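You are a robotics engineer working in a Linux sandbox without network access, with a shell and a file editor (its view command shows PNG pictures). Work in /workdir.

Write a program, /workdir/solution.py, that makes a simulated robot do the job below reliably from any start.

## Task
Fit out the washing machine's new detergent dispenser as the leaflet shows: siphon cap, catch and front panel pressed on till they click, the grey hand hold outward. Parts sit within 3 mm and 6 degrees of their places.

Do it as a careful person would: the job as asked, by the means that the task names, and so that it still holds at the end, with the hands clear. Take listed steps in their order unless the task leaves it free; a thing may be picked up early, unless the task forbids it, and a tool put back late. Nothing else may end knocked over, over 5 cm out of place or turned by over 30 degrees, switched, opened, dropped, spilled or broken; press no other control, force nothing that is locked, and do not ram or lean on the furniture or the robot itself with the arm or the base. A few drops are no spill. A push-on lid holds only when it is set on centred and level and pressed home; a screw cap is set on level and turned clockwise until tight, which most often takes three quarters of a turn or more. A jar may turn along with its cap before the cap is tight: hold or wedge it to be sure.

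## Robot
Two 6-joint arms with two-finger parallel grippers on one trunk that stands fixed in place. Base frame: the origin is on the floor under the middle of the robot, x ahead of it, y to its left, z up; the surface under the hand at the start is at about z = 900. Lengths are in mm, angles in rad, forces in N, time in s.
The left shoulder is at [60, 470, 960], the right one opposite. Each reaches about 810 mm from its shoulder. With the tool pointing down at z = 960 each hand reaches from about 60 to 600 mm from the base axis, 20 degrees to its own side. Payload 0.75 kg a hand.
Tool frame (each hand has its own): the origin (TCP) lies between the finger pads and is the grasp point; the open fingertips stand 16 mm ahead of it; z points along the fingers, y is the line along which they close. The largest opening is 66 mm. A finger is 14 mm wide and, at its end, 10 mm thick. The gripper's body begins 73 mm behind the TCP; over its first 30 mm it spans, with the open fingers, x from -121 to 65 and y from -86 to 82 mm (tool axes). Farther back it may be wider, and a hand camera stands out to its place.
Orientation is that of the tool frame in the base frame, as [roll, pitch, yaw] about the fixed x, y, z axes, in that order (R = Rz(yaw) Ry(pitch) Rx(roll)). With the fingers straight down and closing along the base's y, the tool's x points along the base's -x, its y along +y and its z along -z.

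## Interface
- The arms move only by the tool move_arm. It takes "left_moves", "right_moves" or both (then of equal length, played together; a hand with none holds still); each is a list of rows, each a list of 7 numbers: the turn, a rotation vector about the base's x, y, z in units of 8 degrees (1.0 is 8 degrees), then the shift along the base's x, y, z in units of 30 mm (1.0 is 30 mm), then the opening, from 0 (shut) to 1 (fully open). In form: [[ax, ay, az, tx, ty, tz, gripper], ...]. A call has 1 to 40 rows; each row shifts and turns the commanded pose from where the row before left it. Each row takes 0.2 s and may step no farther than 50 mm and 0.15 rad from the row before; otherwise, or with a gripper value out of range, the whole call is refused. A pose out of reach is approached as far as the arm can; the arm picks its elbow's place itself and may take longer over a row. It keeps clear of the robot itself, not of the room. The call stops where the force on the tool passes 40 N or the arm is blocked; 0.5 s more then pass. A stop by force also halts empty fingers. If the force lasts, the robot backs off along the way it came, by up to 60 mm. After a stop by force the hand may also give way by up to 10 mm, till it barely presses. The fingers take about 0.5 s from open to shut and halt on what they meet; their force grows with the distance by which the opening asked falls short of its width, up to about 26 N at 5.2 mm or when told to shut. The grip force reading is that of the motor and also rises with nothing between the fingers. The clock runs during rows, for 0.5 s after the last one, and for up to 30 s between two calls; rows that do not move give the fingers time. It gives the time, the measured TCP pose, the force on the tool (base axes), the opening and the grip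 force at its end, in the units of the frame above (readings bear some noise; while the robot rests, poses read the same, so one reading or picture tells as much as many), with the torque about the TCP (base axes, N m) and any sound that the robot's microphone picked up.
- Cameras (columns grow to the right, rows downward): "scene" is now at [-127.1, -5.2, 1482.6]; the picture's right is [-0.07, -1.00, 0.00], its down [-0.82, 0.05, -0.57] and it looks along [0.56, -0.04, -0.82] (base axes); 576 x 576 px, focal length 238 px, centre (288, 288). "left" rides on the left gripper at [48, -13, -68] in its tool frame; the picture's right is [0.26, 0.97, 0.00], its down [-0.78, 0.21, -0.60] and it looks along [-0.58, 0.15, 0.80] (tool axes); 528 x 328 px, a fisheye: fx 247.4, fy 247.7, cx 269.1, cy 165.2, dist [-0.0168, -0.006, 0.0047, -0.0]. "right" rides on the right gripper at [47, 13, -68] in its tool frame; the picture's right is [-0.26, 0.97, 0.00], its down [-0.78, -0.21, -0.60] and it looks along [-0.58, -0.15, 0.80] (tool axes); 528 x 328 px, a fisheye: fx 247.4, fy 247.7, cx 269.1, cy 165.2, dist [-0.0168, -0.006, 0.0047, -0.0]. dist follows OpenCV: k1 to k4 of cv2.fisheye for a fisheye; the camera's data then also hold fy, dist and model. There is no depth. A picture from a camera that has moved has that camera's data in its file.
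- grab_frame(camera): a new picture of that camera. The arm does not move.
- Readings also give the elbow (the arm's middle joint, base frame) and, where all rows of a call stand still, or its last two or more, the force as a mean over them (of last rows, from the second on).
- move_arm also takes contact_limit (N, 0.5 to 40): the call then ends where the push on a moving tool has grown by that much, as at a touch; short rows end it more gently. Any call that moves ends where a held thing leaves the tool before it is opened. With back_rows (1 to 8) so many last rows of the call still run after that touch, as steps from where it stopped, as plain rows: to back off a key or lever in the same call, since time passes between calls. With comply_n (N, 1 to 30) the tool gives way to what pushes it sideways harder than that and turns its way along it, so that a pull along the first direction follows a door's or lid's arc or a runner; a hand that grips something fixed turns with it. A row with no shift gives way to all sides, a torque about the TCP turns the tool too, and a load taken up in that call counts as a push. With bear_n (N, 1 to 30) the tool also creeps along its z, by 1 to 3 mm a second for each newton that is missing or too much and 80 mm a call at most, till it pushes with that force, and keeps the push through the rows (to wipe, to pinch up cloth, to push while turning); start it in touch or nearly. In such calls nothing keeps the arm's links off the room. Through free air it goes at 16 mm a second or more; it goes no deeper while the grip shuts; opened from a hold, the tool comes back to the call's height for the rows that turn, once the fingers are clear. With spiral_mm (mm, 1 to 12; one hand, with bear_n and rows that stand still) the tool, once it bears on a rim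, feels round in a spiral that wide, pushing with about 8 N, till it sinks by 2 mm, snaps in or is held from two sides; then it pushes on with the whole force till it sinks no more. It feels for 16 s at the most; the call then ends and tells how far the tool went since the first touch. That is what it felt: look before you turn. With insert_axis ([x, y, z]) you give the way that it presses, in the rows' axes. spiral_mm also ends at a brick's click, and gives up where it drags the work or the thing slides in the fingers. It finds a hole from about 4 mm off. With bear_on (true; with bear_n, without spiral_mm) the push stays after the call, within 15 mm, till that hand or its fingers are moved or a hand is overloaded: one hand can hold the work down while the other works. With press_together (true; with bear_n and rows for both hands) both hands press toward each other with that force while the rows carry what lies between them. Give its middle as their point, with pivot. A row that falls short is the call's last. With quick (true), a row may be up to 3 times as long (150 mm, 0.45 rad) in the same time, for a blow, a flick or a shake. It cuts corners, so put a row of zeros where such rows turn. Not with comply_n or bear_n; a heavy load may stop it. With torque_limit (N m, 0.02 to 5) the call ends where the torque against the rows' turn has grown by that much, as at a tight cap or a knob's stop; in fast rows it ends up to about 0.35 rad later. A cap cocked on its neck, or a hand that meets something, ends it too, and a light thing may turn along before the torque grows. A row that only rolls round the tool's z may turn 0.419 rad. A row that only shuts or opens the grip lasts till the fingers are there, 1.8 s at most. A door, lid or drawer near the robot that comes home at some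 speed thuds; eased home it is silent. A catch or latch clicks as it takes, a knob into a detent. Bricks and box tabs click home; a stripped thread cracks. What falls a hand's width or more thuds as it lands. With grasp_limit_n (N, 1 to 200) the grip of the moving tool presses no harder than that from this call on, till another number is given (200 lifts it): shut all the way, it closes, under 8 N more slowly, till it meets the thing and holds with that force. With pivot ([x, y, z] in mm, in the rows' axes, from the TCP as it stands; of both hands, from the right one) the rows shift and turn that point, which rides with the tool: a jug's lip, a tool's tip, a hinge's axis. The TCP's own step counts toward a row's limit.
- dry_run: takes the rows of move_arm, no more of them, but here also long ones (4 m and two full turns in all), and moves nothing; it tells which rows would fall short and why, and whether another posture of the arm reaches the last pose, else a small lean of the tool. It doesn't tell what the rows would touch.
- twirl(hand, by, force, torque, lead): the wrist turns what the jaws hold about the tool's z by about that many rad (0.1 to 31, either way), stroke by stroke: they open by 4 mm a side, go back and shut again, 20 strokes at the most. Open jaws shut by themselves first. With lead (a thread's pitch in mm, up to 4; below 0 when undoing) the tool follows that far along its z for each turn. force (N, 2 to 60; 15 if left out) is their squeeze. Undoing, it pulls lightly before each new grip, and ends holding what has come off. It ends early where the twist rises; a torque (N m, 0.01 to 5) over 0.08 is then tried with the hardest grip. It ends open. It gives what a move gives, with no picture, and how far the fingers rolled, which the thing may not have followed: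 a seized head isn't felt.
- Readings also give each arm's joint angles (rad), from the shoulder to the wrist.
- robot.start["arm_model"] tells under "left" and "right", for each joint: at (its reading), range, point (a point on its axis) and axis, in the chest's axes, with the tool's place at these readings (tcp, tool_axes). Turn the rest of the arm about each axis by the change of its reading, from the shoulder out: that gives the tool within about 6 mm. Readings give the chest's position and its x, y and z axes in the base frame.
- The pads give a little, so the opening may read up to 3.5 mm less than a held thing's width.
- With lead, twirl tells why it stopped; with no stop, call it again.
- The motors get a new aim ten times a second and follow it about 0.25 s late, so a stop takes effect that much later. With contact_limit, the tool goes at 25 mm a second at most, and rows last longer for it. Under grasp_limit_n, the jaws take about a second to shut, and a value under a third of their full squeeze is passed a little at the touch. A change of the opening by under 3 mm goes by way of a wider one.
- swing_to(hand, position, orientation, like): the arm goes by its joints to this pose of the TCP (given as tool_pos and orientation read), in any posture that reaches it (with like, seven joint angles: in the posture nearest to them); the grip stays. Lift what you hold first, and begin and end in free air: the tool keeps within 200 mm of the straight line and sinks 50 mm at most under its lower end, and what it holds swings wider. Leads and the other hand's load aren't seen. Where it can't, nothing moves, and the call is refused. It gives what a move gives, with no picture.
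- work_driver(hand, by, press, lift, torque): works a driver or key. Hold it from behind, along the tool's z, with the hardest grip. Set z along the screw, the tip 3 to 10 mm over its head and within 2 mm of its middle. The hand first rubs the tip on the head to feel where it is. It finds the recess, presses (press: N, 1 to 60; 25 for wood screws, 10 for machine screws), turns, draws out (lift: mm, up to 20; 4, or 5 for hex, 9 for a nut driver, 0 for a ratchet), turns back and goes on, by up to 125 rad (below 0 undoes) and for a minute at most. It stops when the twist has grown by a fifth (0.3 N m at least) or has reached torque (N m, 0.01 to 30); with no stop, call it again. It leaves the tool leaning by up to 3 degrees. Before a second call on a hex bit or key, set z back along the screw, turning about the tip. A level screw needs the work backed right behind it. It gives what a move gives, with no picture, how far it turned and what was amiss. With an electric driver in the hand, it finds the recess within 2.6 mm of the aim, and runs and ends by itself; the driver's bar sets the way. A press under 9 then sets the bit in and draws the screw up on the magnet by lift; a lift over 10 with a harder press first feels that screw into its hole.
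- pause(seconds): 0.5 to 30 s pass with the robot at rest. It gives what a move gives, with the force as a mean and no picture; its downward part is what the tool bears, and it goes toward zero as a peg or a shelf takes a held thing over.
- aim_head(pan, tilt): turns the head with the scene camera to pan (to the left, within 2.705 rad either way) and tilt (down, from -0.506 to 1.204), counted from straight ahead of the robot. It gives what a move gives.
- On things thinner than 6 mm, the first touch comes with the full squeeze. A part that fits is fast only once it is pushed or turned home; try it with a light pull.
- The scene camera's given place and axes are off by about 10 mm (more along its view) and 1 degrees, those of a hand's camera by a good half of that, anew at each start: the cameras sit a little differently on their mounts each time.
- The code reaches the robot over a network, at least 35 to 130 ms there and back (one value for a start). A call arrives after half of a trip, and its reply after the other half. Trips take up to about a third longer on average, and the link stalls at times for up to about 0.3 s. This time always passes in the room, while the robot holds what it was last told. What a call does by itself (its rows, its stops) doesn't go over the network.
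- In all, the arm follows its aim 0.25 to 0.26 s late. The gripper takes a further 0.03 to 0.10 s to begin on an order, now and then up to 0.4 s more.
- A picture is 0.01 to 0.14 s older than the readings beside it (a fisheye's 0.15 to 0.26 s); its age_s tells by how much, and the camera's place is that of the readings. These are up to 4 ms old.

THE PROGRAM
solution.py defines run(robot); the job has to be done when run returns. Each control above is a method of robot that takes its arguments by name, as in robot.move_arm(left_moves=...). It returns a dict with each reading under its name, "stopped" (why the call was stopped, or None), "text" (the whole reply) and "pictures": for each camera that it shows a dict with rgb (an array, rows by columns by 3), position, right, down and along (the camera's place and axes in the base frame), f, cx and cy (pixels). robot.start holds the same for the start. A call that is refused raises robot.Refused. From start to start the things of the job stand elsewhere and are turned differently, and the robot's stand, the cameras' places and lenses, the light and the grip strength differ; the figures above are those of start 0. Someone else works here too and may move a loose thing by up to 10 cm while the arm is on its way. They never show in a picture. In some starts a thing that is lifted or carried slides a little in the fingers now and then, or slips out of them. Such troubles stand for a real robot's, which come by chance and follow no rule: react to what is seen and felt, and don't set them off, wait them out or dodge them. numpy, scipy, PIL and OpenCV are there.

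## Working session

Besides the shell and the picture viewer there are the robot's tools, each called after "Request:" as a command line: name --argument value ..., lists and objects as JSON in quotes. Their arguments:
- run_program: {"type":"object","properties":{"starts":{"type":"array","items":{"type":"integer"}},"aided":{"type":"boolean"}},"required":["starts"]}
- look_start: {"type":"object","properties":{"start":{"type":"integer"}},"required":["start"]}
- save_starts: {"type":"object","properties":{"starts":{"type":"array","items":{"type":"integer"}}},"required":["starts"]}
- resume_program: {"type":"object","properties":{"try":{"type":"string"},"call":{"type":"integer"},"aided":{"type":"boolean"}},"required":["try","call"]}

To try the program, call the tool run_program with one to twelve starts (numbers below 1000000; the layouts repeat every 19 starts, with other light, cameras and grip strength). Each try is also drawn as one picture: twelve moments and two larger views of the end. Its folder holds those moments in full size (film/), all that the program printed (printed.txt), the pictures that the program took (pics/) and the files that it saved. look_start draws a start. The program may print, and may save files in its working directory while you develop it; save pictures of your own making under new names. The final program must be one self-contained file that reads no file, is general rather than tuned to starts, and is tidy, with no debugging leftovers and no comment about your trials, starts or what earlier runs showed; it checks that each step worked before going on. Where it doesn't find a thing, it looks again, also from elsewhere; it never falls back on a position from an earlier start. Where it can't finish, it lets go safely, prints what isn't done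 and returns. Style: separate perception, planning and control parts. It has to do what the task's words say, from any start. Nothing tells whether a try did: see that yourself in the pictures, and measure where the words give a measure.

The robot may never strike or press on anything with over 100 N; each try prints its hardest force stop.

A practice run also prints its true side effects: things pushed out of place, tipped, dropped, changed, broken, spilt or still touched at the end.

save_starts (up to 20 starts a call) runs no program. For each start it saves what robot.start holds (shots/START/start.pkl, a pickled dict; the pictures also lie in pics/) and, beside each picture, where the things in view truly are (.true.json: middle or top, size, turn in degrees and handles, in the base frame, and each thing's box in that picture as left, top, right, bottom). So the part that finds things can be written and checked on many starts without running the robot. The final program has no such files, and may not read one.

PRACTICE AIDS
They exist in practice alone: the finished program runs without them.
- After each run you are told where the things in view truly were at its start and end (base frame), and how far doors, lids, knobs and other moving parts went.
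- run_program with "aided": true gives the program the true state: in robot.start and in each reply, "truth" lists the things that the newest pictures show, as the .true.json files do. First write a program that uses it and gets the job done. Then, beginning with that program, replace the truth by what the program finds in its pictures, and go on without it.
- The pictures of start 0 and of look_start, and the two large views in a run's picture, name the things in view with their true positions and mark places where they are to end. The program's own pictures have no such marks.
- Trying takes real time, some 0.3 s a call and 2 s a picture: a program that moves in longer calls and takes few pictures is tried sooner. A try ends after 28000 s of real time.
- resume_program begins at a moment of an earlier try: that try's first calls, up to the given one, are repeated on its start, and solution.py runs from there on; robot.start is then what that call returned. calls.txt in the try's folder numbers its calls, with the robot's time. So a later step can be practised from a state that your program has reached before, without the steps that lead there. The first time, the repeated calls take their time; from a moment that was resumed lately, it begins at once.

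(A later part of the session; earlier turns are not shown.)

Request:
run_program --starts '[105,106,107,108,109,110]'

```text
start 105: the program ran to its end; ended at 487 s after 348 calls; force stops 0; side effects: none; picture: runs/048_start105/film.png
truly, at the start (base frame, mm): white detergent dispenser middle [439.0, 248.0, 925.0], turned 124.0 degrees; blue liquid flap middle [518.0, -318.0, 936.0], turned -58.0 degrees; purple softener cover middle [424.0, 64.0, 914.0], turned 9.0 degrees; blue siphon cap middle [318.0, 2.0, 926.0], turned -5.0 degrees; green release catch middle [404.0, -170.0, 911.0], turned -111.0 degrees; dispenser front panel middle [456.0, -30.0, 934.0], turned -67.0 degrees; floor spray bottle trigger middle [632.0, 297.0, 1114.0], turned to -0.0 degrees (shut 0.0, open 20.0); floor spray bottle head middle [639.0, 267.0, 1036.0], turned -78.0 degrees; oven mode dial middle [249.0, -260.0, 798.0], turned to 0.0 degrees (shut 0.0, open 270.0); floor spray bottle middle [640.0, 260.0, 1003.0], turned -78.0 degrees; flap stand middle [519.0, -319.0, 911.0], turned -58.0 degrees; top drawer middle [506.0, 135.0, 772.0], slid to 0.0 (shut 0.0, open 475.0)
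truly, at the end (base frame, mm): white detergent dispenser middle [358.0, -69.0, 925.0], turned 91.0 degrees; blue liquid flap middle [397.0, -36.0, 934.0], turned -89.0 degrees; purple softener cover middle [345.0, -102.0, 948.0], turned 91.0 degrees; blue siphon cap middle [343.0, 12.0, 936.0], turned -15.0 degrees; green release catch middle [303.0, 18.0, 951.0], turned -90.0 degrees; dispenser front panel middle [359.0, -181.0, 940.0], turned 91.0 degrees; leaflet middle [417.0, 647.0, 1033.0], turned -89.0 degrees; oven temperature dial middle [249.0, -600.0, 798.0], turned to 0.0 degrees (shut 0.0, open 260.0); oven mode dial middle [249.0, -260.0, 798.0], turned to 0.0 degrees (shut 0.0, open 270.0)
truly, parts that move: floor spray bottle trigger turns from 0 (shut) to 20 (open) degrees: -0 at the start, -0 to -0 on the way, -0 at the end; oven mode dial turns from 0 (shut) to 270 (open) degrees: 0 at the start, 0 to 0 on the way, 0 at the end; top drawer slides from 0 (shut) to 475 (open) mm: 0 at the start, 0 to 0 on the way, 0 at the end; oven temperature dial turns from 0 (shut) to 260 (open) degrees: 0 at the start, 0 to 0 on the way, 0 at the end; second drawer slides from 0 (shut) to 475 (open) mm: 0 at the start, 0 to 0 on the way, 0 at the end; oven door turns from 0 (shut) to 88 (open) degrees: -0 at the start, -0 to -0 on the way, -0 at the end
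The right hand moves the front panel.
The right hand moves the cover.
The right hand moves the catch.
The left hand moves the siphon cap.
The left hand moves the dispenser.
The right hand fits the flap.
The left hand fits the siphon cap.
The siphon cap is pressed again.
The right hand fits the cover.
The right hand fits the catch.
The catch is pressed again.
The right hand fits the front panel.
The front panel is pressed again.
All parts are fitted.

start 106: the program ran to its end; ended at 541 s after 390 calls; force stops 0; side effects: none; picture: runs/048_start106/film.png
truly, at the start (base frame, mm): white detergent dispenser middle [509.0, 154.0, 925.0], turned -85.0 degrees; blue liquid flap middle [466.0, -411.0, 936.0], turned -119.0 degrees; purple softener cover middle [430.0, -72.0, 914.0], turned 137.0 degrees; blue siphon cap middle [532.0, -273.0, 926.0], turned -99.0 degrees; green release catch middle [459.0, -526.0, 911.0], turned 110.0 degrees; dispenser front panel middle [510.0, -214.0, 934.0], turned 78.0 degrees; flap stand middle [465.0, -411.0, 911.0], turned -119.0 degrees; floor spray bottle trigger middle [682.0, 147.0, 1114.0], turned to -0.0 degrees (shut 0.0, open 20.0); floor spray bottle head middle [689.0, 117.0, 1036.0], turned -78.0 degrees; oven mode dial middle [299.0, -410.0, 798.0], turned to 0.0 degrees (shut 0.0, open 270.0); floor spray bottle middle [690.0, 110.0, 1003.0], turned -78.0 degrees; top drawer middle [556.0, -15.0, 772.0], slid to 0.0 (shut 0.0, open 475.0)
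truly, at the end (base frame, mm): white detergent dispenser middle [451.0, -35.0, 925.0], turned 164.0 degrees; blue liquid flap middle [431.0, 13.0, 934.0], turned -16.0 degrees; purple softener cover middle [477.0, -57.0, 948.0], turned 164.0 degrees; blue siphon cap middle [369.0, -25.0, 936.0], turned -109.0 degrees; green release catch middle [352.0, -62.0, 951.0], turned 164.0 degrees; dispenser front panel middle [558.0, -66.0, 940.0], turned 164.0 degrees; leaflet middle [457.0, 512.0, 1033.0], turned -92.0 degrees; oven mode dial middle [299.0, -410.0, 798.0], turned to 0.0 degrees (shut 0.0, open 270.0); flap stand middle [466.0, -410.0, 911.0], turned -119.0 degrees; oven temperature dial middle [298.0, -750.0, 798.0], turned to 0.0 degrees (shut 0.0, open 260.0)
truly, parts that move: floor spray bottle trigger turns from 0 (shut) to 20 (open) degrees: -0 at the start, -0 to -0 on the way, -0 at the end; oven mode dial turns from 0 (shut) to 270 (open) degrees: 0 at the start, 0 to 0 on the way, 0 at the end; top drawer slides from 0 (shut) to 475 (open) mm: 0 at the start, 0 to 0 on the way, 0 at the end; oven temperature dial turns from 0 (shut) to 260 (open) degrees: 0 at the start, 0 to 0 on the way, 0 at the end; second drawer slides from 0 (shut) to 475 (open) mm: 0 at the start, 0 to 0 on the way, 0 at the end; oven door turns from 0 (shut) to 88 (open) degrees: -0 at the start, -0 to -0 on the way, -0 at the end
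The right hand moves the cover.
The left hand moves the dispenser.
The right hand fits the flap.
The right hand moves the dispenser.
The right hand fits the siphon cap.
The siphon cap is pressed again.
The right hand fits the cover.
The right hand fits the catch.
The catch is pressed again.
The right hand fits the front panel.
The front panel is pressed again.
All parts are fitted.

start 107: the program ran to its end; ended at 1309 s after 1299 calls; force stops 0; side effects: none; picture: runs/048_start107/film.png
truly, at the start (base frame, mm): white detergent dispenser middle [451.0, 130.0, 925.0], turned -83.0 degrees; blue liquid flap middle [345.0, -437.0, 936.0], turned -94.0 degrees; purple softener cover middle [482.0, -200.0, 914.0], turned 174.0 degrees; blue siphon cap middle [478.0, -255.0, 926.0], turned -172.0 degrees; green release catch middle [385.0, -202.0, 911.0], turned -59.0 degrees; dispenser front panel middle [413.0, -92.0, 934.0], turned -59.0 degrees; oven temperature dial middle [249.0, -700.0, 798.0], turned to 0.0 degrees (shut 0.0, open 260.0); flap stand middle [345.0, -438.0, 911.0], turned -94.0 degrees; floor spray bottle head middle [639.0, 167.0, 1036.0], turned -78.0 degrees; floor spray bottle trigger middle [632.0, 197.0, 1114.0], turned to -0.0 degrees (shut 0.0, open 20.0); floor spray bottle middle [640.0, 160.0, 1003.0], turned -78.0 degrees; top drawer middle [506.0, 35.0, 772.0], slid to 0.0 (shut 0.0, open 475.0); teaspoon middle [615.0, -660.0, 907.0], turned 82.0 degrees; oven mode dial middle [249.0, -360.0, 798.0], turned to 0.0 degrees (shut 0.0, open 270.0)
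truly, at the end (base frame, mm): white detergent dispenser middle [386.0, -40.0, 925.0], turned -76.0 degrees; blue liquid flap middle [355.0, -83.0, 934.0], turned -76.0 degrees; purple softener cover middle [391.0, -6.0, 948.0], turned -76.0 degrees; blue siphon cap middle [418.0, -116.0, 936.0], turned -146.0 degrees; green release catch middle [459.0, -113.0, 951.0], turned -76.0 degrees; dispenser front panel middle [358.0, 68.0, 940.0], turned -76.0 degrees; leaflet middle [401.0, 508.0, 1033.0], turned -90.0 degrees; flap stand middle [345.0, -438.0, 911.0], turned -94.0 degrees; oven mode dial middle [249.0, -360.0, 798.0], turned to 0.0 degrees (shut 0.0, open 270.0); oven temperature dial middle [249.0, -700.0, 798.0], turned to 0.0 degrees (shut 0.0, open 260.0)
truly, parts that move: oven temperature dial turns from 0 (shut) to 260 (open) degrees: 0 at the start, 0 to 0 on the way, 0 at the end; floor spray bottle trigger turns from 0 (shut) to 20 (open) degrees: -0 at the start, -0 to -0 on the way, -0 at the end; top drawer slides from 0 (shut) to 475 (open) mm: 0 at the start, 0 to 0 on the way, 0 at the end; oven mode dial turns from 0 (shut) to 270 (open) degrees: 0 at the start, 0 to 0 on the way, 0 at the end; second drawer slides from 0 (shut) to 475 (open) mm: 0 at the start, 0 to 0 on the way, 0 at the end
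The right hand moves the front panel.
The left hand moves the dispenser.
The right hand fits the flap.
The right hand fits the siphon cap.
The right hand fits the cover.
The right hand fits the catch.
The catch is pressed again.
The right hand fits the front panel.
Setback: the front panel does not go in.
The right hand fits the front panel.
All parts are fitted.

start 108: the program ran to its end; ended at 722 s after 562 calls; force stops 0; side effects: none; picture: runs/048_start108/film.png
truly, at the start (base frame, mm): white detergent dispenser middle [577.0, 274.0, 925.0], turned 107.0 degrees; blue liquid flap middle [446.0, -329.0, 936.0], turned -81.0 degrees; purple softener cover middle [557.0, -111.0, 914.0], turned 42.0 degrees; blue siphon cap middle [520.0, -217.0, 926.0], turned -104.0 degrees; green release catch middle [428.0, -238.0, 911.0], turned -27.0 degrees; dispenser front panel middle [550.0, 83.0, 934.0], turned -103.0 degrees; oven temperature dial middle [349.0, -600.0, 798.0], turned to 0.0 degrees (shut 0.0, open 260.0); flap stand middle [446.0, -330.0, 911.0], turned -81.0 degrees; floor spray bottle trigger middle [732.0, 297.0, 1114.0], turned to -0.0 degrees (shut 0.0, open 20.0); floor spray bottle head middle [739.0, 267.0, 1036.0], turned -78.0 degrees
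truly, at the end (base frame, mm): white detergent dispenser middle [509.0, 124.0, 925.0], turned 43.0 degrees; blue liquid flap middle [561.0, 116.0, 934.0], turned -137.0 degrees; purple softener cover middle [476.0, 111.0, 948.0], turned 43.0 degrees; blue siphon cap middle [559.0, 188.0, 936.0], turned -121.0 degrees; green release catch middle [537.0, 223.0, 951.0], turned -138.0 degrees; dispenser front panel middle [427.0, 48.0, 940.0], turned 43.0 degrees; oven temperature dial middle [349.0, -600.0, 798.0], turned to 0.0 degrees (shut 0.0, open 260.0); flap stand middle [447.0, -328.0, 911.0], turned -79.0 degrees; leaflet middle [532.0, 669.0, 1033.0], turned -89.0 degrees; oven mode dial middle [349.0, -260.0, 798.0], turned to 0.0 degrees (shut 0.0, open 270.0)
truly, parts that move: oven temperature dial turns from 0 (shut) to 260 (open) degrees: 0 at the start, 0 to 0 on the way, 0 at the end; floor spray bottle trigger turns from 0 (shut) to 20 (open) degrees: -0 at the start, -0 to -0 on the way, -0 at the end; oven mode dial turns from 0 (shut) to 270 (open) degrees: 0 at the start, 0 to 0 on the way, 0 at the end; top drawer slides from 0 (shut) to 475 (open) mm: 0 at the start, 0 to 0 on the way, 0 at the end; second drawer slides from 0 (shut) to 475 (open) mm: 0 at the start, 0 to 0 on the way, 0 at the end
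The left hand moves the front panel.
The right hand moves the cover.
The left hand moves the dispenser.
The right hand fits the flap.
The right hand fits the siphon cap.
The siphon cap is pressed again.
The right hand fits the cover.
The right hand fits the catch.
The catch is pressed again.
The right hand moves the dispenser.
The left hand fits the front panel.
The front panel is pressed again.
All parts are fitted.

start 109: the program ran to its end; ended at 726 s after 421 calls; force stops 0; side effects: none; picture: runs/048_start109/film.png
truly, at the start (base frame, mm): white detergent dispenser middle [423.0, 50.0, 925.0], turned -172.0 degrees; blue liquid flap middle [342.0, -469.0, 936.0], turned -106.0 degrees; purple softener cover middle [421.0, -122.0, 914.0], turned 14.0 degrees; blue siphon cap middle [328.0, -174.0, 926.0], turned -93.0 degrees; green release catch middle [446.0, -383.0, 911.0], turned -97.0 degrees; dispenser front panel middle [416.0, -230.0, 934.0], turned -77.0 degrees; flap stand middle [342.0, -470.0, 911.0], turned -106.0 degrees; floor spray bottle head middle [639.0, 117.0, 1036.0], turned -78.0 degrees; floor spray bottle trigger middle [632.0, 147.0, 1114.0], turned to -0.0 degrees (shut 0.0, open 20.0); floor spray bottle middle [640.0, 110.0, 1003.0], turned -78.0 degrees; oven mode dial middle [249.0, -410.0, 798.0], turned to 0.0 degrees (shut 0.0, open 270.0); leaflet middle [439.0, 407.0, 1033.0], turned -91.0 degrees; top drawer middle [506.0, -15.0, 772.0], slid to 0.0 (shut 0.0, open 475.0)
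truly, at the end (base frame, mm): white detergent dispenser middle [384.0, -54.0, 925.0], turned 171.0 degrees; blue liquid flap middle [357.0, -8.0, 934.0], turned -9.0 degrees; purple softener cover middle [413.0, -72.0, 948.0], turned -9.0 degrees; blue siphon cap middle [302.0, -55.0, 936.0], turned -98.0 degrees; green release catch middle [289.0, -94.0, 951.0], turned 172.0 degrees; dispenser front panel middle [546.0, -56.0, 913.0], turned 159.0 degrees; flap stand middle [342.0, -469.0, 911.0], turned -105.0 degrees; leaflet middle [439.0, 407.0, 1033.0], turned -91.0 degrees; oven mode dial middle [249.0, -410.0, 798.0], turned to 0.0 degrees (shut 0.0, open 270.0); oven temperature dial middle [248.0, -750.0, 798.0], turned to 0.0 degrees (shut 0.0, open 260.0)
truly, parts that move: floor spray bottle trigger turns from 0 (shut) to 20 (open) degrees: -0 at the start, -0 to -0 on the way, -0 at the end; oven mode dial turns from 0 (shut) to 270 (open) degrees: 0 at the start, 0 to 0 on the way, 0 at the end; top drawer slides from 0 (shut) to 475 (open) mm: 0 at the start, 0 to 0 on the way, 0 at the end; oven temperature dial turns from 0 (shut) to 260 (open) degrees: 0 at the start, 0 to 0 on the way, 0 at the end; second drawer slides from 0 (shut) to 475 (open) mm: 0 at the start, 0 to 0 on the way, 0 at the end; oven door turns from 0 (shut) to 88 (open) degrees: -0 at the start, -0 to -0 on the way, -0 at the end
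The right hand moves the cover.
The left hand moves the dispenser.
The right hand fits the flap.
The right hand fits the siphon cap.
The right hand fits the cover.
The right hand fits the catch.
The catch is pressed again.
The right hand fits the front panel.
Setback: the front panel has slipped out.
The right hand moves the toppled front panel.
Setback: the toppled front panel has slipped out.
The right hand moves the toppled front panel.
The right hand fits the front panel.
Setback: the front panel is not where it was.
The right hand fits the front panel.
Setback: the front panel is not where it was.
The right hand fits the front panel.
Setback: the front panel is not in its seat.
The right hand moves the toppled front panel.
Setback: the fingers did not close on the toppled front panel.
The right hand moves the toppled front panel.
Setback: the toppled front panel is not where it was.
The right hand moves the toppled front panel.
Setback: the fingers did not close on the toppled front panel.
The right hand moves the toppled front panel.
Setback: the fingers did not close on the toppled front panel.
The right hand moves the toppled front panel.
Setback: the fingers did not close on the toppled front panel.
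The right hand moves the toppled front panel.
Setback: the fingers did not close on the toppled front panel.
The right hand moves the toppled front panel.
Setback: the fingers did not close on the toppled front panel.
Not fitted: front panel.

start 110: the program ran to its end; ended at 372 s after 274 calls; force stops 0; side effects: none; picture: runs/048_start110/film.png
truly, at the start (base frame, mm): white detergent dispenser middle [431.0, 58.0, 925.0], turned -174.0 degrees; blue liquid flap middle [472.0, -542.0, 936.0], turned -109.0 degrees; purple softener cover middle [502.0, -328.0, 914.0], turned 27.0 degrees; blue siphon cap middle [495.0, -253.0, 926.0], turned -82.0 degrees; green release catch middle [332.0, -287.0, 911.0], turned 15.0 degrees; dispenser front panel middle [439.0, -137.0, 934.0], turned 122.0 degrees; leaflet middle [415.0, 405.0, 1033.0], turned -91.0 degrees; spare mop pad middle [615.0, 447.0, 905.0]; oven mode dial middle [249.0, -460.0, 798.0], turned to 0.0 degrees (shut 0.0, open 270.0); flap stand middle [472.0, -543.0, 911.0], turned -109.0 degrees; sponge middle [630.0, -470.0, 916.0]; floor spray bottle trigger middle [632.0, 97.0, 1114.0], turned to -0.0 degrees (shut 0.0, open 20.0)
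truly, at the end (base frame, mm): white detergent dispenser middle [419.0, -93.0, 925.0], turned 135.0 degrees; blue liquid flap middle [425.0, -41.0, 934.0], turned -45.0 degrees; purple softener cover middle [433.0, -125.0, 948.0], turned 135.0 degrees; blue siphon cap middle [353.0, -45.0, 936.0], turned -66.0 degrees; green release catch middle [319.0, -68.0, 951.0], turned 135.0 degrees; dispenser front panel middle [499.0, -172.0, 940.0], turned 135.0 degrees; leaflet middle [415.0, 405.0, 1033.0], turned -91.0 degrees; oven mode dial middle [249.0, -460.0, 798.0], turned to 0.0 degrees (shut 0.0, open 270.0); flap stand middle [472.0, -542.0, 911.0], turned -110.0 degrees; oven temperature dial middle [249.0, -800.0, 798.0], turned to 0.0 degrees (shut 0.0, open 260.0)
truly, parts that move: oven mode dial turns from 0 (shut) to 270 (open) degrees: 0 at the start, 0 to 0 on the way, 0 at the end; floor spray bottle trigger turns from 0 (shut) to 20 (open) degrees: -0 at the start, -0 to -0 on the way, -0 at the end; oven temperature dial turns from 0 (shut) to 260 (open) degrees: 0 at the start, 0 to 0 on the way, 0 at the end; top drawer slides from 0 (shut) to 475 (open) mm: 0 at the start, 0 to 0 on the way, 0 at the end; second drawer slides from 0 (shut) to 475 (open) mm: 0 at the start, 0 to 0 on the way, 0 at the end
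The right hand moves the front panel.
The left hand moves the dispenser.
The right hand fits the flap.
The right hand fits the siphon cap.
The right hand fits the cover.
The right hand fits the catch.
The catch is pressed again.
The right hand fits the front panel.
The front panel is pressed again.
All parts are fitted.
```

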